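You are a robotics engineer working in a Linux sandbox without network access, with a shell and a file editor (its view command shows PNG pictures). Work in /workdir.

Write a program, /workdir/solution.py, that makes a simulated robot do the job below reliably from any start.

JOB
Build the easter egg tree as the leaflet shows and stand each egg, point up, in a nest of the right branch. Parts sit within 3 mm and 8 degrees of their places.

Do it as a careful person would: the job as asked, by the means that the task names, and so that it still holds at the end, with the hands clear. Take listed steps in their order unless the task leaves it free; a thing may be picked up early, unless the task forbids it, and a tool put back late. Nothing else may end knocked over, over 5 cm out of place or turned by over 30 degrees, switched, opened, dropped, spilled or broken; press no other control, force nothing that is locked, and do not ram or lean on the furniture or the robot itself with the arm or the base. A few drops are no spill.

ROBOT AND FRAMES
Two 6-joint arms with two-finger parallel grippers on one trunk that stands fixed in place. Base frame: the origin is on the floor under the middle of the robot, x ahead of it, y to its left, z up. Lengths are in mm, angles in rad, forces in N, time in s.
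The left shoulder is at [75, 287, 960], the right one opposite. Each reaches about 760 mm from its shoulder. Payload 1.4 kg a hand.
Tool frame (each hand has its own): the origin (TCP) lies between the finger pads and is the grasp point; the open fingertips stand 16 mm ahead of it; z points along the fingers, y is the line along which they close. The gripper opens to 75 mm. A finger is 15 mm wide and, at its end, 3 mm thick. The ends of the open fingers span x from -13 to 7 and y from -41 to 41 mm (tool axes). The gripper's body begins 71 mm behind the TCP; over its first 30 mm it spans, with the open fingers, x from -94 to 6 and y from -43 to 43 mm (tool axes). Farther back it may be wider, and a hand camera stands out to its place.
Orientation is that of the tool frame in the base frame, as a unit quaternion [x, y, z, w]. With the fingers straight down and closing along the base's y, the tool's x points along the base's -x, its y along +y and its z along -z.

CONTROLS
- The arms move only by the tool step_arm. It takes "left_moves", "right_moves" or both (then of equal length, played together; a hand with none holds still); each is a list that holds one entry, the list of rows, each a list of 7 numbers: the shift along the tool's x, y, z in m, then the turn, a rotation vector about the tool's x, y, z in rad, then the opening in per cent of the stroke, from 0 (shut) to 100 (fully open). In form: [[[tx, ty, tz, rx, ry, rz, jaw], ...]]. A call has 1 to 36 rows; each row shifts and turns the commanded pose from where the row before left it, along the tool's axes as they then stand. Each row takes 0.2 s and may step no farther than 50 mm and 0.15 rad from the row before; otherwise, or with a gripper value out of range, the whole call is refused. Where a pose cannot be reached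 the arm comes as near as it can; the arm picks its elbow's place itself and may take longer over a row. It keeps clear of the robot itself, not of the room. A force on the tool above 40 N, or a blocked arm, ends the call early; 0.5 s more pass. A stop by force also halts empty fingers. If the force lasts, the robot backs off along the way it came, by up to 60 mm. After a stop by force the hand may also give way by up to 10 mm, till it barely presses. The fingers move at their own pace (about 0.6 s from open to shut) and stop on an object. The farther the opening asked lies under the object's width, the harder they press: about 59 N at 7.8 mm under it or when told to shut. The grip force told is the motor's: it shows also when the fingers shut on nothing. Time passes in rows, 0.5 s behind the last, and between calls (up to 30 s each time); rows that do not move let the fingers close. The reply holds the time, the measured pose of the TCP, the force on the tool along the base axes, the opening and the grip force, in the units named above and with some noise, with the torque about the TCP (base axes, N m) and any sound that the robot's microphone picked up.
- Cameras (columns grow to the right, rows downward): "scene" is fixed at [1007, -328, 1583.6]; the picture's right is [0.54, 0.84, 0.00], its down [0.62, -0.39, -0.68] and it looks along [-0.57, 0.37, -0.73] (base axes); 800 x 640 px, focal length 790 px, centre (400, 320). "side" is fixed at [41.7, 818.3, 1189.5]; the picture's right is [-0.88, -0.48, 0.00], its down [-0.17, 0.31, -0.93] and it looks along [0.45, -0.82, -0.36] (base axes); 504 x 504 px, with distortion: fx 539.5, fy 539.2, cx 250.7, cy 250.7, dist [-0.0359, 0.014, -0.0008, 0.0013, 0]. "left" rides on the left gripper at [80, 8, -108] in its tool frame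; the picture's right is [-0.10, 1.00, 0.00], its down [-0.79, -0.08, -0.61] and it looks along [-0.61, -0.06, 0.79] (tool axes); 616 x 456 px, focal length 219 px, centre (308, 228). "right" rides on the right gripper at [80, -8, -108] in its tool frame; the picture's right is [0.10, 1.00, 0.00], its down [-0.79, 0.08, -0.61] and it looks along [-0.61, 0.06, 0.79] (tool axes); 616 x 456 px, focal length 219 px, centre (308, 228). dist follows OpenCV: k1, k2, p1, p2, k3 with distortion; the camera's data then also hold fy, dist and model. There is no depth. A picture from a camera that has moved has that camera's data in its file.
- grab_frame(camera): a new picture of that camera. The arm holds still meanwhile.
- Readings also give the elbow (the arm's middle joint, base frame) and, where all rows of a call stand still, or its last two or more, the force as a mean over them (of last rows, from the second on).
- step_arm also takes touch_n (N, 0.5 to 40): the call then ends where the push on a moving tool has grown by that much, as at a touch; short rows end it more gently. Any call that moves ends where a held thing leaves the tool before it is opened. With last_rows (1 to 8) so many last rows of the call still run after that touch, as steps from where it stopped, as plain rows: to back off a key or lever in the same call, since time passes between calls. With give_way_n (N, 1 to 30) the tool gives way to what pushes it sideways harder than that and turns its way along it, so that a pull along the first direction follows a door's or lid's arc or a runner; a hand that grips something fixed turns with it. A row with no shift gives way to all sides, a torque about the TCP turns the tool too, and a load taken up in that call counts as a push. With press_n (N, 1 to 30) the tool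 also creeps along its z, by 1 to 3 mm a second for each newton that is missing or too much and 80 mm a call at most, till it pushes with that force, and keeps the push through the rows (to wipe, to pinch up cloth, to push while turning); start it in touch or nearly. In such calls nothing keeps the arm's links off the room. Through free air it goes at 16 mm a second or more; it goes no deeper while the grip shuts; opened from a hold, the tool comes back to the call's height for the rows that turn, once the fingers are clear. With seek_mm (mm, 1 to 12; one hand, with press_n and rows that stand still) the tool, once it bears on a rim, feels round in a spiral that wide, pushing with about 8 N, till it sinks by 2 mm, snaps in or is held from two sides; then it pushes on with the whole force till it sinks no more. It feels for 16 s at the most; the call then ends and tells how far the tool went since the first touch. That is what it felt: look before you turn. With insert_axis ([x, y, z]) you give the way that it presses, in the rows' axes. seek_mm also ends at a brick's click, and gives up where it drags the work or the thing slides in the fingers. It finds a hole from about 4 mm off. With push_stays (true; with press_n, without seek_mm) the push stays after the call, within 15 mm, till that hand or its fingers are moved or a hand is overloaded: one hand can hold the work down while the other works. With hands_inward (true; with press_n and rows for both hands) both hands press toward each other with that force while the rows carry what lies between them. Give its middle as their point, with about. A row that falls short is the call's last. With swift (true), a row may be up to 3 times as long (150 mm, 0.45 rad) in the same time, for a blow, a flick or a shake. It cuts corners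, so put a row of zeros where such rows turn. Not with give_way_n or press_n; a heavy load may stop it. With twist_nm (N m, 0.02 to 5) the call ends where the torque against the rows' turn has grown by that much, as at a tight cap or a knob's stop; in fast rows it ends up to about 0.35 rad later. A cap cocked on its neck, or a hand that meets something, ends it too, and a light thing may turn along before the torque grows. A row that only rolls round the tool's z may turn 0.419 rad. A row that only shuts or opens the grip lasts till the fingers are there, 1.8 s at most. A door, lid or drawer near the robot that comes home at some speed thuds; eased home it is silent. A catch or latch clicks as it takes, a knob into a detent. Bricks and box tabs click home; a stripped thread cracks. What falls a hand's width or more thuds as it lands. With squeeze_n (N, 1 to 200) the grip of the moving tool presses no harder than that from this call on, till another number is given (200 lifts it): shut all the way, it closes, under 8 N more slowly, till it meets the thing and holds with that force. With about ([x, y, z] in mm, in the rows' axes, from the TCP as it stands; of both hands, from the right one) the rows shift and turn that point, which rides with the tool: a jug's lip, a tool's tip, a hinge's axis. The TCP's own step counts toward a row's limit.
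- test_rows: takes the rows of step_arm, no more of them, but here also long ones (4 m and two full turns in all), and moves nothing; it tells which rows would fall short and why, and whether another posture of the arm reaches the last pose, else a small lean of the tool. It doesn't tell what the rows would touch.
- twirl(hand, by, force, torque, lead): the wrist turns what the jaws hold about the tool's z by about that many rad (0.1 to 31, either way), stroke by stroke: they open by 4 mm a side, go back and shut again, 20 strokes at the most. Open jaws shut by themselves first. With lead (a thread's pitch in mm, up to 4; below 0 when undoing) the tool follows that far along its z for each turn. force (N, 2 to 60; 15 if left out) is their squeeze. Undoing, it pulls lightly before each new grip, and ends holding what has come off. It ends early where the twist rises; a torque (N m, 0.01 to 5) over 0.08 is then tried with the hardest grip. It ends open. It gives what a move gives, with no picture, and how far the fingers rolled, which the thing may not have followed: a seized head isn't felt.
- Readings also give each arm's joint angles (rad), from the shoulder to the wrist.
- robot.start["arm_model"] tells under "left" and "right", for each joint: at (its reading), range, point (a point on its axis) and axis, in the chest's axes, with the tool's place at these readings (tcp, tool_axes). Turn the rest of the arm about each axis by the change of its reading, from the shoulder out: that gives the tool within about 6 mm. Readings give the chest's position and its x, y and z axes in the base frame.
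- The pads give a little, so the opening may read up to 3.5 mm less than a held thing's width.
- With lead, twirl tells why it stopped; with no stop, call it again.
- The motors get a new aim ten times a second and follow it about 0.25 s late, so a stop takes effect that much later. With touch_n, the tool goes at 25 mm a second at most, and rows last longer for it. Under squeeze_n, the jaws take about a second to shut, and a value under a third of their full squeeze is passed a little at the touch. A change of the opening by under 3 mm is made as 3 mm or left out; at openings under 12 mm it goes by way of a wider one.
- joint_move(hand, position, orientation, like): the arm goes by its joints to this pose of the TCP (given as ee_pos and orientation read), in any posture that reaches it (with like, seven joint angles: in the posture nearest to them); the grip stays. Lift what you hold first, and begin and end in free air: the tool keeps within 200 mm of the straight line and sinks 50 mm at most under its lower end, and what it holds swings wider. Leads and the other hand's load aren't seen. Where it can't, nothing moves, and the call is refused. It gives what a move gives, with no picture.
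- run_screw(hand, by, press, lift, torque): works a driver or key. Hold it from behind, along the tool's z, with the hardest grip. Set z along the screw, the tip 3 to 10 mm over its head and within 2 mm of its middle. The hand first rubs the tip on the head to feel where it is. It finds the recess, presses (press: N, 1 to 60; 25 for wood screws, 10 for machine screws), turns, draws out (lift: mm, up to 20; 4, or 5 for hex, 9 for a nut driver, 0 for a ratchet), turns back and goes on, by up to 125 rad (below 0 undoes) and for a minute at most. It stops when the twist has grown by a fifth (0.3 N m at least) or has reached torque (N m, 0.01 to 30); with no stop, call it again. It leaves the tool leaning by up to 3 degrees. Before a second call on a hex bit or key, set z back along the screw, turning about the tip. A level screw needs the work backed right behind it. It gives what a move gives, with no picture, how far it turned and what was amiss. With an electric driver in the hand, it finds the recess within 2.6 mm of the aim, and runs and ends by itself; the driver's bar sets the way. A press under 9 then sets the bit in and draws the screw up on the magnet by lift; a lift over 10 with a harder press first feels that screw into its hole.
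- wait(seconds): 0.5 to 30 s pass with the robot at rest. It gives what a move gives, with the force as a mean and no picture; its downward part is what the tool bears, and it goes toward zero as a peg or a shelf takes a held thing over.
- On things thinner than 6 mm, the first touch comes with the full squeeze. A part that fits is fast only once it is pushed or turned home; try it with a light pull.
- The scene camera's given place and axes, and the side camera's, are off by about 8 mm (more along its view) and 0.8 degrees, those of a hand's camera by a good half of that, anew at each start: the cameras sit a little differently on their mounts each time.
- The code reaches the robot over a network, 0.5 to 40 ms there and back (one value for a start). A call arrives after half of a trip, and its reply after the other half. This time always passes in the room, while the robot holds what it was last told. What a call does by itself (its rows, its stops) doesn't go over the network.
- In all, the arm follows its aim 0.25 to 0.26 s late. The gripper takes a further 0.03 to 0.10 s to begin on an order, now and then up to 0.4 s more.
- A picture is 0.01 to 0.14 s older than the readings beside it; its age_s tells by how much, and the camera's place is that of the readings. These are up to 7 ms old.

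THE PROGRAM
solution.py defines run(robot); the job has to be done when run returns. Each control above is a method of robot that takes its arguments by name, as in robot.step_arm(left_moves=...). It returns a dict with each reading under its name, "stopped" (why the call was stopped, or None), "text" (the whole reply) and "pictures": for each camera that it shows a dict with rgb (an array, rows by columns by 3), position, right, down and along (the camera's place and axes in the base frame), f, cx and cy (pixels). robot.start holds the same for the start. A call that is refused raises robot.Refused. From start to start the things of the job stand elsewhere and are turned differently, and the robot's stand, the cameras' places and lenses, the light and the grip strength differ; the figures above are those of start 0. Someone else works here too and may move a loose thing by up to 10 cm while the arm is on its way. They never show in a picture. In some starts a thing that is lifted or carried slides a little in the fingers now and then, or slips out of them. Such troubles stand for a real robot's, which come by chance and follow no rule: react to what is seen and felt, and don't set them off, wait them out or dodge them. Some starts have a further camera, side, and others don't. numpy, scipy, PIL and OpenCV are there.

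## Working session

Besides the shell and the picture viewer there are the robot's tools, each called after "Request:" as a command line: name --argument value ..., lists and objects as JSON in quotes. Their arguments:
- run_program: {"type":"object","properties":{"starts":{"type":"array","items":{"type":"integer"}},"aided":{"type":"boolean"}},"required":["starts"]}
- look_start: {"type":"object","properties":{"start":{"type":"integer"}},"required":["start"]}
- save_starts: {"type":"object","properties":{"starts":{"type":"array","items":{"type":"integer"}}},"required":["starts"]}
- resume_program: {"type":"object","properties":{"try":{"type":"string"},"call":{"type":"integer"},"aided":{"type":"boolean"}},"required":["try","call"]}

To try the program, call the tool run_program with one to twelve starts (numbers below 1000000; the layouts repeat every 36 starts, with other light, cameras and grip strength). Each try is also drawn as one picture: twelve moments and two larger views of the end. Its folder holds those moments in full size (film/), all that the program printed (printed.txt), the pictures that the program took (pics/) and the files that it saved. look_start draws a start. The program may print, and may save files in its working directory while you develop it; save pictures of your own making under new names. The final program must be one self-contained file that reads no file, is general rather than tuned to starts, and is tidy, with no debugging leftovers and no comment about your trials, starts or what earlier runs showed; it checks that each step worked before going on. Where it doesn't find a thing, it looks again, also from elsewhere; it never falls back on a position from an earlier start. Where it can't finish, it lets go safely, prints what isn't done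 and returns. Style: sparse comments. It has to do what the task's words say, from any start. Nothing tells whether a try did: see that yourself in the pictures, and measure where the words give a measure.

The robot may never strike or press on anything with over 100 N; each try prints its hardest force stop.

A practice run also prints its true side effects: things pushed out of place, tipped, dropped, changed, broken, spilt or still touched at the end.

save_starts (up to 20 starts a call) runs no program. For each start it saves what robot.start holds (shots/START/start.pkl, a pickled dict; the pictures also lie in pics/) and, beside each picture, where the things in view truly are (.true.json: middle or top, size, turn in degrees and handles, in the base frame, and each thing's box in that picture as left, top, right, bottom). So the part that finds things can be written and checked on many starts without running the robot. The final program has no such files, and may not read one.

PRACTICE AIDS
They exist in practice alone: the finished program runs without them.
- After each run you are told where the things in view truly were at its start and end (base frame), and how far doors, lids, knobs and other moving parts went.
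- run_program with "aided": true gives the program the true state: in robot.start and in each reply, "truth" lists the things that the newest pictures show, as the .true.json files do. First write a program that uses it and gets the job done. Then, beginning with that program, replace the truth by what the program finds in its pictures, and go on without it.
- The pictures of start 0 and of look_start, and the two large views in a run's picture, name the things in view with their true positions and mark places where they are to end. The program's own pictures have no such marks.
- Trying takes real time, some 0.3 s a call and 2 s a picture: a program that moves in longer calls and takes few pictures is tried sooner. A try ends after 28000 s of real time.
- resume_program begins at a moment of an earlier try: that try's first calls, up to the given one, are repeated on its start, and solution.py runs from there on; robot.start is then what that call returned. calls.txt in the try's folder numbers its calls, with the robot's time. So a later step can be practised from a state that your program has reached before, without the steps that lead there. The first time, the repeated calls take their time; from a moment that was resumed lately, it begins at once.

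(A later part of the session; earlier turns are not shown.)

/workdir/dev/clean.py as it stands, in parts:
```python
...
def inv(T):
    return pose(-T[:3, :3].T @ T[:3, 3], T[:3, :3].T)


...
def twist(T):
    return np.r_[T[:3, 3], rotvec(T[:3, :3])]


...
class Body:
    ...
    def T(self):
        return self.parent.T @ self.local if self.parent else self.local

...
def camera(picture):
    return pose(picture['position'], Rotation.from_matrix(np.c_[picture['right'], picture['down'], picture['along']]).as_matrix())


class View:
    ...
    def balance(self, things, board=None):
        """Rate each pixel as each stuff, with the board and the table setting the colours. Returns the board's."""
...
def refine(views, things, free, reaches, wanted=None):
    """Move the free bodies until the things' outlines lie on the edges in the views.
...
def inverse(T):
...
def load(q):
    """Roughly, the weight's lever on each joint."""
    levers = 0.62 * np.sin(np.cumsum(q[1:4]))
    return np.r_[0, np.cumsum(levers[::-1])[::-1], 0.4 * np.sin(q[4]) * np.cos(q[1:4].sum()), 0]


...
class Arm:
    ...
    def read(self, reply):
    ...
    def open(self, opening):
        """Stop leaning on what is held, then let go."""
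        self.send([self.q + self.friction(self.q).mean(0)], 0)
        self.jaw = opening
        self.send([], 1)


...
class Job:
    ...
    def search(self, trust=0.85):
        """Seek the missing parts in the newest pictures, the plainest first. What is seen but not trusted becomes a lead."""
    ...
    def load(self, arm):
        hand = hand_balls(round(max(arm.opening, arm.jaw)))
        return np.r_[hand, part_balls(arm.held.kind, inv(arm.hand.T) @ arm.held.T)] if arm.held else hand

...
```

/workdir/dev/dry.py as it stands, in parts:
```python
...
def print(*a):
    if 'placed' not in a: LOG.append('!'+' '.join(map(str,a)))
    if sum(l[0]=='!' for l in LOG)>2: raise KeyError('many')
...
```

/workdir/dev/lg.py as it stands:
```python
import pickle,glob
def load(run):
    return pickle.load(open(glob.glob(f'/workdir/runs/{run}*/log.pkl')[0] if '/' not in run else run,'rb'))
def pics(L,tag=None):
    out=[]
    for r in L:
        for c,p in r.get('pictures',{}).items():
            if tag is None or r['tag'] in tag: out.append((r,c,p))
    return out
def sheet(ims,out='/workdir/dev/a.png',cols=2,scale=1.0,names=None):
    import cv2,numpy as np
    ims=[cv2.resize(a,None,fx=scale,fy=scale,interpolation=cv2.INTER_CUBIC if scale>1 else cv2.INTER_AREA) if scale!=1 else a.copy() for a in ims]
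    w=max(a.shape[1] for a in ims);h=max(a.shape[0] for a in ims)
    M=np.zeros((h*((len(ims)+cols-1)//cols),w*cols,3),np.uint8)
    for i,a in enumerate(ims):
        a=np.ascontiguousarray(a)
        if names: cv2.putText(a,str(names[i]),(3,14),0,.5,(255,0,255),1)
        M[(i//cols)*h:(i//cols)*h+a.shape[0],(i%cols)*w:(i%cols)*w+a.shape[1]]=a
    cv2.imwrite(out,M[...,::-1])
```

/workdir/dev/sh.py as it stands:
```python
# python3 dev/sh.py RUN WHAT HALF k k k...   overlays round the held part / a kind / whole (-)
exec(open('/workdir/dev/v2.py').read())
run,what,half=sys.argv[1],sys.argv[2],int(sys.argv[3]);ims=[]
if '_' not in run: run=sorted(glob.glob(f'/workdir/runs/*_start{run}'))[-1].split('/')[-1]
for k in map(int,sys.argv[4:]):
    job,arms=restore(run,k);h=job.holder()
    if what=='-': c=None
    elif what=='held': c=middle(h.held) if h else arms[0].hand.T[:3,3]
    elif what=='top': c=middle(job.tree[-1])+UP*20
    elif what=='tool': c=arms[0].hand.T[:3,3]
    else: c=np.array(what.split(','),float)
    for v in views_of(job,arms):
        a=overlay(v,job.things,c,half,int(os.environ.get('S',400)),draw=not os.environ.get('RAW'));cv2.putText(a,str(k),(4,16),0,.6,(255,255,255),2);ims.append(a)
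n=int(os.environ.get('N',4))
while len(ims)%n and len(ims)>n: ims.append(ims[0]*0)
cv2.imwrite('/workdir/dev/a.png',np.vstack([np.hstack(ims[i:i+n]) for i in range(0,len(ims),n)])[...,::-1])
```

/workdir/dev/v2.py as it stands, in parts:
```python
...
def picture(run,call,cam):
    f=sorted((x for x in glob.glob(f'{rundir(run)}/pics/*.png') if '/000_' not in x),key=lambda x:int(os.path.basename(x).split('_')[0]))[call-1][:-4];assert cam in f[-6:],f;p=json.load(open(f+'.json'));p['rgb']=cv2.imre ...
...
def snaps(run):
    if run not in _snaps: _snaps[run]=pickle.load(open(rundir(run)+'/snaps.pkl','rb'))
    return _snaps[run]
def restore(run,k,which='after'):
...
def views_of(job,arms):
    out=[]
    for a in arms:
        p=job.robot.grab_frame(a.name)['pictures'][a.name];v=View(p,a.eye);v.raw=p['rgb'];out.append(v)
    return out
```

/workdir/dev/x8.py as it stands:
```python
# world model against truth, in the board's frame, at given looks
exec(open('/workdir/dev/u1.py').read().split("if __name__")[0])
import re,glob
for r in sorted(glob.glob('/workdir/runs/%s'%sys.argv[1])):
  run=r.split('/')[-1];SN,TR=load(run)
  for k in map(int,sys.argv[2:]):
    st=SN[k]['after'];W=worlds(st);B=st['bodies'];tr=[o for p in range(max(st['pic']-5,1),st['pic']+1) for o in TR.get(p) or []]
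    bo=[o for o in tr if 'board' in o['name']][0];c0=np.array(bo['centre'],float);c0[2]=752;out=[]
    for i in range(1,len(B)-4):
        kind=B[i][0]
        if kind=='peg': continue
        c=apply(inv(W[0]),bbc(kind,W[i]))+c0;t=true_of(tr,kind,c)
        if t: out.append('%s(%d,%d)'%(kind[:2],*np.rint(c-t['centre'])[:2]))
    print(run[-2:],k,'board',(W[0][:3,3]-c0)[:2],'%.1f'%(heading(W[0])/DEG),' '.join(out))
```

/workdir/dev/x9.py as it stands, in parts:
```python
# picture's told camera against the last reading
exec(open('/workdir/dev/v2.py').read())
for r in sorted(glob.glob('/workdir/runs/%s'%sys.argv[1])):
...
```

```bash
cd /workdir; export OMP_NUM_THREADS=1; cat > dev/y1.py <<'E'
# implied joint errors per look, camera refitted with a loose prior
exec(open('/workdir/dev/v2.py').read())
np.set_printoptions(precision=3)
run,name=sys.argv[1:3]
for k in map(int,sys.argv[3:]):
    job,arms=restore(run,k)
    for a,v in zip(arms,views_of(job,arms)):
        if a.name!=name: continue
        v.balance(job.things,a.tone);T0=a.eye.T;a.eye.cov=np.diag(np.repeat([20,.05],3)**2)
        steady=[t for t in job.things if t.parent not in [x.eye for x in job.arms]]
        refine([v],job.things,[a.eye],(12,6,3,1.5),steady);m=v.last
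        P=picture(run,job.robot.call-(len(arms)-1-arms.index(a)),name);told=camera(P)@inv(a.mount)
        q=inverse(inv(a.foot)@told);dq=inverse(inv(a.foot)@a.eye.T@inv(a.mount))-q;d=twist(inv(camera(P))@a.eye.T)
        print(k,'q',q.round(2),'dq',dq,'pitch %.3f'%dq[1:4].sum(),'dpos',(a.eye.T-camera(P))[:3,3].round(),'refit %.1fmm'%np.linalg.norm((a.eye.T-T0)[:3,3]),'found %.2f'%m.found.mean())
E
python3 dev/y1.py 013_start86 left 0 16 19 28 29 30 31 32 33 34 35 36 37 38 39 40
```

```text
0 q [0.   0.61 1.6  0.41 0.49 0.75] dq [ 0.017  0.024 -0.035  0.072  0.032  0.008] pitch 0.062 dpos [-5.  5. -3.] refit 0.3mm found 0.82
16 q [-0.45  0.54  1.82  0.12  0.35  0.5 ] dq [ 0.031  0.024 -0.015  0.058  0.032  0.025] pitch 0.067 dpos [-1. 13. -6.] refit 0.6mm found 0.77
19 q [-0.45  0.54  1.83  0.12  0.35  0.5 ] dq [ 0.031  0.026 -0.015  0.056  0.033  0.027] pitch 0.066 dpos [-1. 13. -7.] refit 0.6mm found 0.76
28 q [-0.45  0.53  1.83  0.11  0.35  0.49] dq [ 0.029  0.025 -0.013  0.053  0.031  0.025] pitch 0.065 dpos [-1. 13. -7.] refit 0.9mm found 0.78
29 q [0.02 1.2  0.63 1.1  0.28 1.06] dq [ 0.02   0.033 -0.047  0.088  0.036  0.008] pitch 0.073 dpos [-10.   7.  -6.] refit 2.1mm found 0.85
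30 q [0.01 1.31 0.52 1.02 0.27 1.03] dq [ 0.021 -0.008  0.022  0.054  0.036  0.015] pitch 0.068 dpos [-12.   8.  -4.] refit 2.2mm found 0.77
31 q [0.01 1.32 0.5  1.07 0.27 1.04] dq [ 0.02  -0.014  0.039  0.047  0.033  0.014] pitch 0.072 dpos [-13.   8.  -4.] refit 2.3mm found 0.72
32 q [0.1  1.09 0.88 0.81 0.52 1.07] dq [ 0.017  0.012 -0.082  0.047  0.04   0.005] pitch -0.023 dpos [ 8.  6. 13.] refit 2.6mm found 0.74
33 q [0.08 1.1  1.01 0.72 0.51 1.04] dq [ 0.021  0.032 -0.067  0.095  0.033  0.01 ] pitch 0.060 dpos [-6.  7. -1.] refit 2.0mm found 0.78
34 q [-0.31  0.88  0.79  1.14  0.12  0.38] dq [ 0.014 -0.001  0.015  0.035  0.023  0.011] pitch 0.050 dpos [-6.  7. -1.] refit 4.7mm found 0.89
35 q [-0.46  0.57  1.52  0.95 -0.02  0.24] dq [ 0.027  0.027 -0.045  0.076  0.023  0.02 ] pitch 0.058 dpos [3. 9. 6.] refit 1.6mm found 0.80
36 q [-0.03  1.31  0.54  1.13  0.82  1.42] dq [ 0.023  0.041 -0.028  0.095  0.028  0.014] pitch 0.108 dpos [-19.   9. -16.] refit 0.1mm found 0.80
37 q [-0.03  1.4   0.45  1.06  0.84  1.41] dq [ 0.025 -0.046  0.113  0.009  0.031  0.022] pitch 0.076 dpos [-17.  10.  -8.] refit 0.7mm found 0.82
38 q [-0.34  1.11  0.83  0.58  0.33  0.53] dq [ 0.019  0.016 -0.023  0.07   0.021  0.014] pitch 0.063 dpos [-5. 12. -3.] refit 0.4mm found 0.80
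39 q [-0.34  1.17  0.88  0.51  0.33  0.54] dq [ 0.021  0.013 -0.018  0.067  0.026  0.016] pitch 0.061 dpos [-5. 12. -2.] refit 0.2mm found 0.69
40 q [-0.34  1.17  0.87  0.52  0.33  0.53] dq [ 0.026  0.014 -0.015  0.063  0.027  0.017] pitch 0.062 dpos [-5. 15. -4.] refit 0.3mm found 0.69
```

```bash
cd /workdir; export OMP_NUM_THREADS=1; python3 - <<'E'
import re,glob,pickle,numpy as np
np.set_printoptions(precision=2,suppress=True,linewidth=200)
for r in sorted(glob.glob('runs/013_*')):
    SN=pickle.load(open(r+'/snaps.pkl','rb'));prev='';out=[]
    for l in open(r+'/log.txt'):
        m=re.search(r'look#(\d+)',l)
        if m and int(m[1])>2:
            for j,(n,mm,dg,mer) in enumerate(re.findall(r' ([lr]) ([\d.]+)mm ([\d.]+)deg m([-\d.]+)',l)):
                if float(dg)>1.5 or float(mm)>11:
                    a=SN[int(m[1])]['before']['arms'][n=='r'];out.append('#%s%s%s %smm %sdeg m%s after %s q%s'%(m[1],n,'(w)'*j,mm,dg,mer,prev,a['q']))
        elif 'search' not in l and 'spin' not in l: prev=l.split()[2]
    print(r[-2:],len(out));[print('    ',o) for o in out[:7]]
E
```

```text
72 0
73 1
     #96r(w) 12.3mm 1.5deg m0.16 after tipping q[ 0.43  0.89  0.63  0.94 -0.29 -0.36]
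74 0
76 0Traceback (most recent call last):
  File "<stdin>", line 11, in <module>
IndexError: list index out of range
```

```bash
cd /workdir; export OMP_NUM_THREADS=1; cat > dev/y2.py <<'E'
import re,glob,pickle,sys,numpy as np
np.set_printoptions(precision=2,suppress=True,linewidth=200)
for r in sorted(glob.glob('runs/%s_*'%sys.argv[1])):
    SN=pickle.load(open(r+'/snaps.pkl','rb'));prev='';out=[]
    for l in open(r+'/log.txt'):
        m=re.search(r'look#(\d+)',l)
        if m and int(m[1])>2:
            for j,(n,mm,dg,mer) in enumerate(re.findall(r' ([lr]) ([\d.]+)mm ([\d.]+)deg m([-\d.]+)',l)):
                if (float(dg)>1.5 or float(mm)>11) and 'before' in SN[int(m[1])]:
                    a=SN[int(m[1])]['before']['arms'][n=='r'];out.append('#%s%s%s %smm %sdeg m%s after %s q%s'%(m[1],n,'(w)'*j,mm,dg,mer,prev,a['q']))
        elif l[0]=='[' and 'search' not in l and 'spin' not in l and len(l.split())>2: prev=l.split()[2]
    if out: print(r[-2:],len(out));[print('    ',o) for o in out[:5]]
E
python3 dev/y2.py 013
```

```text
73 1
     #96r(w) 12.3mm 1.5deg m0.16 after tipping q[ 0.43  0.89  0.63  0.94 -0.29 -0.36]
79 4
     #4l 12.7mm 0.7deg m0.62 after watch q[-0.7   0.43  1.82  0.66 -0.71 -1.48]
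     #5l 11.1mm 0.5deg m0.44 after watch q[ 0.13  0.    2.44 -0.02 -0.38 -0.56]
     #7l 5.1mm 1.8deg m0.41 after watch q[-0.37 -0.26  2.49  0.49 -0.17 -0.54]
     #9l 18.0mm 1.3deg m0.43 after travel q[-0.84  0.89  1.15  0.85  0.08  0.45]
86 7
     #29l 13.9mm 1.7deg m0.70 after travel q[0.02 1.2  0.63 1.1  0.28 1.06]
     #32l 28.3mm 5.8deg m0.55 after travel q[0.1  1.09 0.88 0.8  0.51 1.07]
     #33l 19.6mm 2.8deg m0.37 after line q[0.08 1.1  1.01 0.72 0.51 1.04]
     #34l 7.6mm 2.3deg m0.49 after watch q[-0.31  0.88  0.78  1.14  0.12  0.38]
     #35l 9.5mm 2.0deg m0.60 after watch q[-0.46  0.57  1.52  0.95 -0.03  0.24]
89 2
     #86l 17.3mm 3.5deg m0.40 after tipping q[-0.89  1.36  0.44  0.74 -0.81 -0.93]
     #90l 11.3mm 2.2deg m0.61 after plan q[-0.99  0.9   1.19  0.51 -0.88 -1.05]
99 1
     #103r 8.4mm 1.6deg m0.61 after plan q[-0.4   0.29  2.21  0.61 -0.36  0.69]
```

```bash
cd /workdir; cat dev/dry.py; cat dev/dryall.sh; python3 - <<'E'
import pickle
s=pickle.load(open('shots/4/start.pkl','rb'))
for j in s['arm_model']['left']['joints'] if 'joints' in s['arm_model']['left'] else s['arm_model']['left'].items(): print(j)
E
```

```text
# kinematic dry run with perfect sight
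import sys,os,pickle,json,glob,time
os.makedirs('/tmp/dry%d'%os.getpid(),exist_ok=True);os.chdir('/tmp/dry%d'%os.getpid())
exec(compile(open('/workdir/dev/clean.py').read(),'/workdir/dev/clean.py','exec'))
np.set_printoptions(precision=1,suppress=True,linewidth=200)
def kind_of(n): return n.replace(' easter','').replace('pale work ','').replace('egg tree ','').replace('wooden ','')
def true_pose(o):
    k=kind_of(o['name']);c=np.array(o['centre'])
    if o['tilt']<5: return upright([c[0],c[1],752],0 if k=='board' else (o['yaw']+90*(k=='bird'))*DEG)
    R=turn(2,o['yaw']*DEG)@(turn(1,np.pi/2)@turn(2,.3) if k!='bird' else turn(0,99*DEG))
    if k=='trunk piece' and c[1]>-200 and c[0]<400 and R[0,2]>0: R=turn(2,np.pi)@R
    P=np.concatenate([s.points for s in SHAPES[k]])@R.T
    if FLIP: R=turn(2,FLIP*DEG)@R;P=P@turn(2,FLIP*DEG).T
    t=c-(P.min(0)+P.max(0))/2;t[2]=(740 if c[2]<760 else 752)-P[:,2].min()
    return pose(t,R)
class Mock:
    class Refused(Exception): pass
    def __init__(s,st):
        s.start=pickle.load(open(f'/workdir/shots/{st}/start.pkl','rb'));tr={}
        for f in glob.glob(f'/workdir/shots/{st}/pics/*.true.json'):
            for o in json.load(open(f))['things']: tr[tuple(o['centre'])]=o
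        s.tr=list(tr.values());s.t=0;s.calls=0;s.pics=0
class Dry(Job):
    def survey(s):
        for o in s.robot.tr:
            k=kind_of(o['name'])
            if k=='board': s.board.local=true_pose(o)
            elif k in SHAPES: s.parts.append(Thing(k,true_pose(o),np.ones(6)))
        f=s.loose('foot')[0];s.tree=[f,Thing('peg',upright(f.T[:3,3]),np.ones(6),f)];s.parts.append(s.tree[1])
        for a in s.arms: a.follow([a.home]);a.doubt*=0.01
    def look(s,arms):
        s.robot.pics+=len(arms);return {t:1 for t in s.things}
    def plan(s,part,site):
        m=Job.plan(s,part,site);m.goal=site;return m
    def review(s,*a):
        s.parts+=GONE;GONE.clear();s.leads=[]
    def forget(s,p):
        T=p.T;Job.forget(s,p);p.local=T;GONE.append(p)
    def pick(s,part,m,site,least):
        W[0]=m.grasp.width
        if VERB or m.cost>12: LOG.append('%s %s c%.0f%s t%.0f%s'%(part.kind.split()[0],m.arm.name[0],m.cost,'*'*(m.site is not m.goal),np.arcsin(m.grasp.T[2,0])/DEG,' rough'*m.grasp.rough))
        N[0]+=1
        Job.pick(s,part,m,site,least)
    def watch(s,arm,t,*a,**k):
        o=Job.watch(s,arm,t,*a,**k);d=np.linalg.norm(arm.eye.T[:3,3]-t)
        if not o or d>300: LOG.append('watch %s %.0f'%(o,d))
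        return o
def fit_spin(*a): pass
Dry.search=lambda s,*a:None
FLIP=float(os.environ.get('FLIP',0));GONE=[];W=[0];N=[0];VERB=os.environ.get('V')
def send(s,aims,rest,**o):
    n=0
    for aim in aims:
        w=twist(inv(forward(s.q))@forward(aim));n+=int(max(np.linalg.norm(w[:3])/48,np.linalg.norm(w[3:])/.145))+1
        s.q=np.clip(s.q,aim-s.friction(aim)[1],aim-s.friction(aim)[0])
    s.robot.t+=.2*(n+rest)+.5;s.robot.calls+=1
    s.opening=s.jaw if s.jaw else W[0];s.predict()
Arm.send=send
def print(*a):
    if 'placed' not in a: LOG.append('!'+' '.join(map(str,a)))
    if sum(l[0]=='!' for l in LOG)>2: raise KeyError('many')
if __name__=='__main__':
  for st in map(int,sys.argv[1:]):
    LOG=[];GONE.clear();N[0]=0;t0=time.time();rb=Mock(st);j=Dry(rb)
    try: j.build();j.withdraw()
    except (Mishap,KeyError) as e: LOG.append('FAIL '+str(e))
    sys.stdout.write('%d: picks %d sim %.0fs pics %d cpu %.0fs | %s\n'%(st,N[0],rb.t,rb.pics,time.time()-t0,' | '.join(LOG)));sys.stdout.flush()
#!/bin/bash
cd /workdir; export OMP_NUM_THREADS=1
echo "$@" | tr ' ' '\n' | xargs -P2 -I{} sh -c 'timeout 500 python3 dev/dry.py {} 2>&1 || echo {}: TIMEOUT' > dev/dry.txt
('at', [0.76341, 0.27489, 0.0, 1.54095, 1.3247, 1.55945, 0.74979])
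('range', [[-2.58309, 3.01942], [-1.53589, 2.05949], [0.0, 0.0], [0.03491, 3.05433], [-1.53589, 1.53589], [0.03491, 3.10669], [-2.05949, 2.05949]])
('point', [[60.0, 300.0, -40.9], [74.4, 286.2, 0.0], [74.4, 286.2, 0.0], [126.2, 236.6, 254.1], [308.4, 62.2, 252.9], [337.1, 34.9, 178.9], [308.3, 61.9, 143.6]])
('axis', [[0.0, 0.0, -1.0], [0.6913, 0.7225, 0.0], [0.0, 0.0, 0.0], [0.6913, 0.7225, 0.0], [0.6913, 0.7225, 0.0], [0.7225, -0.6913, 0.0012], [0.007, 0.0091, 0.9999]])
('slides', [False, False, False, False, False, False, False])
('tcp', [263.4, 61.3, 12.9])
('tool_axes', [[-0.9999, 0.0135, 0.0069], [0.0135, 0.9999, -0.0092], [-0.007, -0.0091, -0.9999]])
```

```bash
cd /workdir; export OMP_NUM_THREADS=1; grep -nE "PUT|FORGET|>>|wide|REPLY|plan|grip|search [0-9.]+s missing \[.*\] [a-z]" runs/013_start79/log.txt | cut -d: -f2- | cut -c1-170 | sed -n 2,40p; grep -nE "PUT|FORGET|>>|wide|REPLY|plan|grip|search [0-9.]+s missing \[.*\] [a-z]" runs/013_start83/log.txt | cut -d: -f2- | cut -c1-170 | sed -n 2,24p
```

```text
[8 39s] search 3.9s missing ['bird'] ye [ 100.3 -323.8    0. ] lean 0.0 hd -1.8; re [  19.2 -171.7   -0. ] lean 0.0 hd 0.4; tp [ -81.7 -248.7   -0. ] lean 0.0 hd -1.2; be
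[22 68s] search 0.5s missing [] bi [  -7.8 -395.8    5.3] lean 98.9 hd 176.2
[22 68s] plan 1.0s trunk piece [385.8 -61.2 752. ] lean 0.0 hd 9.2 cost 1.3 left to peg [482.2  63.6 778. ] tilt -10 rough 0
[24 75s] FORGET trunk piece [ 386.8 -122.7  752. ] lean 0.1 hd -1.4
[26 79s] FORGET trunk piece [ 387.8 -184.2  752. ] lean 0.0 hd 0.0
[29 86s]   grip l (40,) 26.1 33.3
[36 101s]   wide trunk piece share 0.51 [-0.1 -5.   5.9] [0.7 0.1 0. ]
[39 106s]   wide trunk piece share 0.51 [-0.1  0.  -0. ] [0.  0.1 0. ]
[42 110s]   wide trunk piece share 0.49 [ 0.  0. -0.] [ 0.1 -0.  -0.2]
[49 122s]   wide trunk piece share 0.57 [ -0.  -13.   -1.7] [-8.4 -0.  -0.1]
[52 126s]   wide trunk piece share 0.55 [ 0.  -0.1 -0. ] [-0. -0.  0.]
[57 135s]   wide trunk piece share 0.58 [-0.  0.  0.] [ 0.1  0.  -0. ]
[62 141s]   wide trunk piece share 0.52 [-0.  -0.1 -0. ] [ 0.  0. -0.]
[65 146s]   wide trunk piece share 0.56 [ 0. -0. -0.] [ 0. -0.  0.]
[68 149s]   wide trunk piece share 0.55 [-0.  0.  0.] [ 0.  0. -0.]
[71 153s]   wide trunk piece share 0.50 [-0.  -0.1 -0.1] [0. 0. 0.]
[76 160s]   wide trunk piece share 0.43 [-10.6  -2.5 -15.3] [0.1 7.  7.9]
[76 160s] search 2.6s missing ['trunk piece'] tp [ -77.8 -190.4    0. ] lean 0.0 hd -0.9
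[76 160s] PUT trunk piece on peg [  0.7 -10.8 -15.5] lean 6.8 hd 97.5 holds False | tree leans []
[78 169s] FORGET trunk piece [ 390.4 -126.5  752. ] lean 0.0 hd -0.0
[78 169s] search 1.3s missing [] tp [ -80.3 -186.8   -0. ] lean 0.0 hd -2.2; tp [ -80.2 -248.8    0. ] lean 0.0 hd -0.9
[78 169s] plan 18.5s trunk piece [484.7  51.1 762.5] lean 6.8 hd 98.4 cost inf
[78 169s] FORGET trunk piece [484.7  51.1 762.5] lean 6.8 hd 98.4
[78 169s] >> no hold takes the trunk piece to its place
[87 207s] search 0.7s missing [] tp [ 68.3 -21.8  14.2] lean 85.2 hd 21.1
[87 207s] plan 45.2s trunk piece [533.5  44.6 766.2] lean 85.2 hd 22.1 cost inf
[87 207s] plan 0.6s trunk piece [ 387.8 -122.9  752. ] lean 0.0 hd -1.1 cost 1.5 right to peg [485.   61.7 777.9] tilt -20 rough 0
[93 245s] FORGET trunk piece [533.4  44.8 766.4] lean 85.2 hd 21.6
[94 248s]   grip r (40,) 26.1 34.2
[110 282s]   wide trunk piece share 0.75 [-0.2  0.2  0.6] [ 0.1  0.  -0.1]
[197 392s] PUT trunk piece on peg [ 3.   1.  -1.7] lean 0.8 hd -91.6 holds True | tree leans []
[205 418s] search 0.8s missing [] tp [ 69.8 -20.9  13.7] lean 83.9 hd 25.7
[205 418s] plan 0.1s long branch [560.6 288.7 752.1] lean 0.2 hd 91.2 cost 0.6 left to trunk piece [486.3  63.6 811.8] tilt -10 rough 0
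[208 428s] FORGET middle branch [480.9 287.3 752.1] lean 0.1 hd 91.2
[215 439s]   grip l (40,) 24.6 34.6
[222 456s] search 1.1s missing [] mb [ 52.5 170.6   0. ] lean 0.0 hd 86.5
[243 480s] PUT long branch on trunk piece [-2.   0.4 -1.6] lean 2.0 hd -179.7 holds True | tree leans [0.3]
[243 480s] plan 62.7s trunk piece [535.4  46.  766.1] lean 84.2 hd 27.1 cost inf
[243 480s] plan 0.9s trunk piece [ 388.9 -185.6  752. ] lean 0.1 hd 0.7 cost 1.4 right to trunk piece [485.2  63.8 823.8] tilt -30 rough 0
[8 39s] search 0.7s missing [] re [ 101.8 -170.9   -0. ] lean 0.0 hd -4.6
[8 39s] plan 29.3s trunk piece [306.5  99.9 753.9] lean 92.1 hd 153.2 cost 22.8 left to board [414.2  88.4 766.7] tilt 75 rough 0
[17 83s]   grip l (40,) 26.6 33.4
[29 96s] PUT trunk piece on board [ 1.3 -0.9 -1.8] lean 0.5 hd 0.3 holds True | tree leans []
[29 96s] plan 0.5s trunk piece [416.6  88.2 766.1] lean 91.7 hd 104.7 cost 3.8 left to peg [483.2 170.  777.9] tilt 42 rough 0
[34 106s]   grip l (40,) 25.2 33.0
[162 253s] PUT trunk piece on peg [ 0.5 -0.8  0.1] lean 0.1 hd 0.8 holds True | tree leans []
[162 253s] plan 0.1s long branch [555.9 397.4 752.1] lean 0.1 hd 91.8 cost 0.4 left to trunk piece [483.3 170.  811.8] tilt -10 rough 0
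[174 277s]   grip l (40,) 24.0 36.9
[248 383s]   wide long branch share 0.35 [ 0.3  0.1 -0. ] [ 0.1 -0.   0. ]
[248 383s] FORGET long branch [481.9 169.2 811.7] lean 0.6 hd 121.3
[248 383s] PUT long branch on trunk piece [ 2.1 -0.2 -0.1] lean 0.6 hd 0.3 holds True | tree leans [0.3]
[250 394s] search 1.0s missing [] lb [-42.1 -31.5   0. ] lean 0.0 hd 109.2
[250 394s] plan 0.5s long branch [422.1 135.4 752. ] lean 0.0 hd 111.1 cost 7.2 left to board [343.2 164.3 752. ] tilt -20 rough 1
[257 407s]   grip l (40,) 47.0 36.9
[261 412s]   wide long branch share 0.85 [ 1.6 -7.3  7.3] [-14.6   1.8   3.2]
[261 412s] >> the long branch is held awkwardly
[270 420s] PUT long branch on board [2.9 3.9 1.4] lean 0.4 hd -1.2 holds False | tree leans [0.4]
[270 420s] plan 0.1s long branch [385.3 168.8 759.5] lean 18.8 hd 97.7 cost 1.2 left to trunk piece [484.  169.  811.8] tilt -20 rough 0
[275 428s]   grip l (40,) 25.4 35.5
[294 449s]   wide long branch share 0.77 [ 3.4  1.4 -1.1] [10.  -4.3  1. ]
[378 559s]   wide long branch share 0.59 [ 0.1  0.  -0. ] [ 0.2 -0.1  0. ]
[394 584s]   wide long branch share 0.67 [ 0.3  0.1 -0.2] [ 0.1 -0.3  0. ]
```

```bash
cd /workdir; export OMP_NUM_THREADS=1; python3 dev/y1.py 013_start79 left 0 3 4 5 6 7 8 9 10 11 12 14 60 62 64 2>&1 | cut -c1-200;  python3 dev/x8.py 013_start79 0 2 8 9 12 60| cut -c1-220; grep -E "look#([0-9]|1[0-2]) " runs/013_start79/log.txt | cut -c1-150; S=420 N=3 python3 dev/sh.py 79 - 70 2 0 7 9 10
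```

```text
0 q [-0.22  0.8   1.2   1.11 -0.68 -1.73] dq [-0.005  0.05  -0.075  0.116  0.027  0.119] pitch 0.091 dpos [-24.  -1.  -2.] refit 0.5mm found 0.84
4 q [-0.7   0.43  1.82  0.66 -0.71 -1.48] dq [ 0.028  0.05  -0.055  0.092  0.037  0.141] pitch 0.087 dpos [-11.  20.  -4.] refit 1.6mm found 0.79
5 q [ 0.13  0.    2.44 -0.02 -0.37 -0.57] dq [-0.035  0.03  -0.019  0.093 -0.006  0.085] pitch 0.103 dpos [-20.  -1.  -3.] refit 1.7mm found 0.89
7 q [-0.37 -0.26  2.49  0.49 -0.17 -0.54] dq [-0.02   0.052 -0.029  0.061  0.015  0.099] pitch 0.084 dpos [-7. 11.  3.] refit 2.1mm found 0.81
9 q [-0.84  0.88  1.15  0.84  0.08  0.45] dq [ 0.034  0.033 -0.047  0.095  0.012  0.135] pitch 0.081 dpos [20. 18.  2.] refit 4.9mm found 0.60
10 q [-0.89  0.98  1.16  0.77  0.09  0.51] dq [ 0.037  0.044 -0.074  0.122  0.013  0.133] pitch 0.092 dpos [22. 16.  4.] refit 2.4mm found 0.58
11 q [-0.89  0.98  1.16  0.76  0.1   0.51] dq [ 0.039  0.044 -0.069  0.116  0.021  0.135] pitch 0.090 dpos [22. 17.  2.] refit 3.0mm found 0.58
12 q [-0.89  0.98  1.16  0.76  0.1   0.51] dq [ 0.039  0.043 -0.068  0.114  0.022  0.136] pitch 0.089 dpos [23. 17.  2.] refit 3.2mm found 0.60
14 q [-0.53  0.83  1.2   0.84 -0.12 -0.65] dq [ 0.012  0.042 -0.056  0.098  0.023  0.129] pitch 0.084 dpos [-3. 21.  2.] refit 2.9mm found 0.78
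60 q [-0.01  1.06  1.04  0.97 -0.21 -1.71] dq [ 0.003  0.045 -0.093  0.127  0.038  0.12 ] pitch 0.080 dpos [-18.  -2.   4.] refit 0.1mm found 0.91
62 q [-0.01  1.06  1.03  0.97 -0.21 -1.71] dq [ 0.006  0.046 -0.086  0.121  0.039  0.122] pitch 0.081 dpos [-19.  -0.   2.] refit 0.4mm found 0.94
64 q [-0.53  0.88  0.93  1.16  0.12  0.92] dq [ 0.024  0.023 -0.034  0.083  0.026  0.141] pitch 0.072 dpos [14. 12. -1.] refit 3.2mm found 0.83
79 0 board [-5.1  5.3] 1.0 mi(-1,-5) sh(0,-6) lo(-1,-4) tr(-1,0) fo(-3,-1) ye(-2,1) tr(-1,0) bl(-2,0)
79 2 board [-5.1  5.3] 1.0 mi(-1,-5) sh(0,-6) lo(-1,-4) tr(-1,0) fo(-3,-1) ye(-2,0) tr(-1,0) bl(-2,0) ye(0,1) re(-1,3) tr(-2,0) bl(2,3) re(2,5)
79 8 board [-5.1  5.3] 1.0 mi(-1,-5) sh(0,-6) lo(-1,-4) tr(-1,0) fo(-3,-2) ye(-2,0) tr(-1,0) bl(-2,0) ye(0,1) re(-1,2) tr(-1,1) bl(1,2) re(0,1)
79 9 board [-5.1  5.3] 1.0 mi(-1,-5) sh(0,-6) lo(-1,-4) tr(-1,0) fo(-3,-2) ye(-2,0) tr(0,-4) bl(-2,0) ye(0,1) re(-1,1) tr(-1,1) bl(1,2) re(0,2) bi(-1,0)
79 12 board [-5.1  5.3] 1.0 mi(-1,-5) sh(0,-6) lo(-1,-4) fo(-3,-2) ye(-2,0) tr(0,-4) bl(-2,0) ye(0,1) re(-1,1) bl(1,2) re(0,2) bi(-1,0)
79 60 board [-5.1  5.3] 1.0 sh(0,-3) lo(0,-3) fo(0,-3) ye(0,1) bl(0,1) ye(0,1) re(0,0) bl(1,2) re(-1,0) bi(0,0) tr(1,-3) tr(0,0) tr(-2,-5)
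[6 34s] look#0 l 15.4mm 2.9deg m0.48  0.3s
[8 39s] look#1 r 3.1mm 1.2deg m0.47  0.3s
[11 48s] look#3 r 1.1mm 0.6deg m0.56 fo:113/58 tp:131/59 re:46/50 0.4s
[13 52s] look#4 l 12.7mm 0.7deg m0.62  0.4s
[15 55s] look#5 l 11.1mm 0.5deg m0.44 bo:55/33 0.3s
[17 58s] look#6 r 4.5mm 0.8deg m0.60  0.4s
[20 64s] look#7 l 5.1mm 1.8deg m0.41 be:17/47 re:17/24 0.4s
[22 68s] look#8 r 1.6mm 0.4deg m0.69  0.3s
[24 75s] look#9 l 18.0mm 1.3deg m0.43 tp:48/29 fo:101/58 tp:33/39 bi:80/36 1.2s
[26 79s] look#10 l 1.4mm 0.2deg m0.32 bo:54/48 tp:182/53 tp:51/39 be:29/45 1.0s
[28 83s] look#11 l 0.3mm 0.0deg m0.38 bo:80/50 tp:183/45 be:31/52 1.2s
[30 86s] look#12 l 0.2mm 0.0deg m0.37 held [-0.3 -0.2  0. ] [ 0.1 -0.5 -0.6] bo:75/37 tp:121/28 ye:19/47 be:32/53 1.0s
```

View /workdir/dev/a.png

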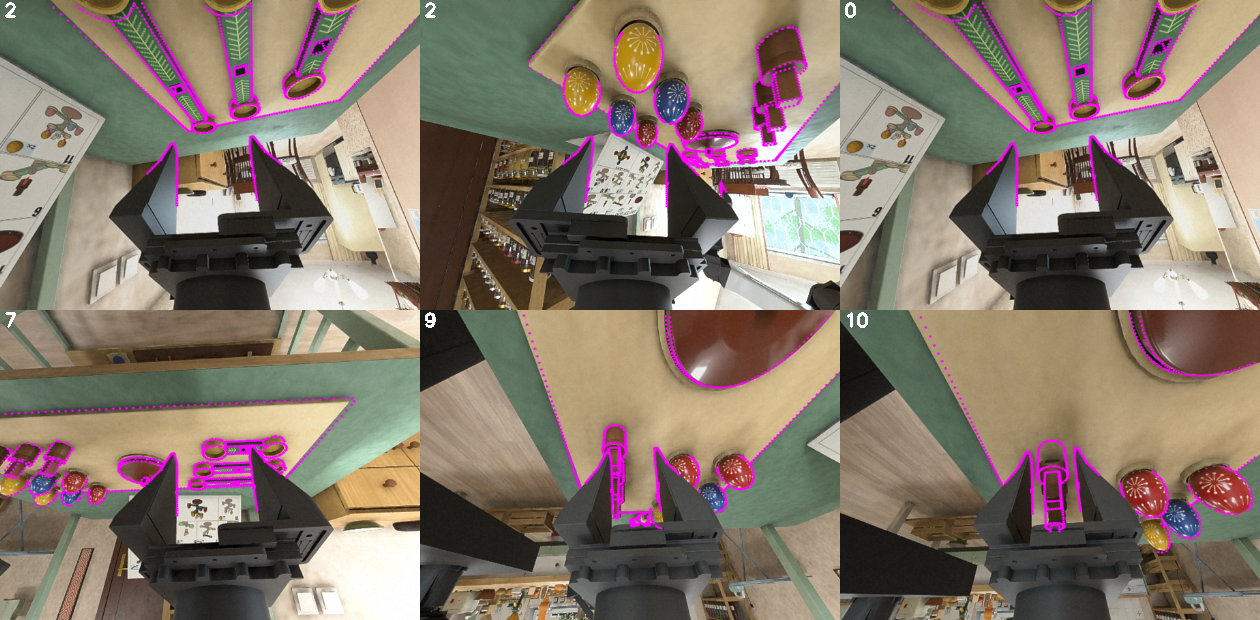

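```bash
cd /workdir; grep -n "grab_frame" runs/00[3-8]*/solution.py dev/expA.py dev/base*.py src_v1/*.py | awk -F: '!s[$3$4]++' | cut -c1-230 | head; ls runs/003_start0 runs/005_start0; cat dev/ed.py
```

```text
runs/003_start0/solution.py:36:        t=time.time(); r=s.robot.grab_frame(camera=cam or s.name); keep(tag,r,hand=s.name); print('look',tag,'real %.1f'%(time.time()-t),r.get('time')); return r
runs/004_start13/solution.py:75:        r=s.robot.grab_frame(camera=cam or s.name); keep(tag,{**s.r,**r},hand=s.name); return r
runs/006_start0/solution.py:593:        picture = robot.start['pictures'].get(name) or robot.grab_frame(camera=name)['pictures'][name]
runs/006_start0/solution.py:962:        self.views = [View(self.robot.grab_frame(camera=arm.name)['pictures'][arm.name], arm.eye) for arm in arms]
runs/006_start0/solution.py:1345:            if n == 'grab_frame': _N[1] += 1; _TRUTH[0] = out.get('truth')
runs/007_start0/solution.py:11:    robot.grab_frame(camera='right');robot.grab_frame(camera='left')
runs/007_start0/solution.py:14:        robot.grab_frame(camera='right');robot.grab_frame(camera='left')
runs/003_start0:
calls.txt
film.png
log.pkl
printed.txt
solution.py

runs/005_start0:
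calls.txt
film.png
log.pkl
printed.txt
solution.py
def edit(p,*pairs):
    p='/workdir/'+p;s=open(p).read()
    for a,b in pairs:
        assert s.count(a)>=1,a
        s=s.replace(a,b,1)
    open(p,'w').write(s)
```

```bash
cd /workdir; wc -l src/*.py; ls runs | tail -15; ls runs/013_start72/ runs/013_start72/pics | head -20; cat build.sh
```

```text
   80 src/a_geom.py
  178 src/b_shapes.py
  472 src/c_vision.py
  236 src/d_arm.py
  173 src/e_plan.py
  702 src/f_job.py
 1841 total
011_start53
011_start63
011_start66
013_start72
013_start73
013_start74
013_start76
013_start79
013_start81
013_start83
013_start86
013_start87
013_start89
013_start92
013_start99
runs/013_start72/:
calls.txt
film
film.png
log.txt
pics
printed.txt
snaps.pkl
solution.py
truth.pkl

runs/013_start72/pics:
000_left.json
000_left.png
000_right.json
000_right.png
000_scene.json
000_scene.png
000_side.json
000_side.png
#!/bin/bash
cd /workdir
cat src/a_geom.py src/b_shapes.py src/c_vision.py src/d_arm.py src/e_plan.py src/f_job.py > dev/clean.py
if [ "$1" = final ]; then cp dev/clean.py solution.py; else cat dev/clean.py dev/hooks.py $1 > solution.py; fi
python3 -m py_compile solution.py && wc -l dev/clean.py
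```

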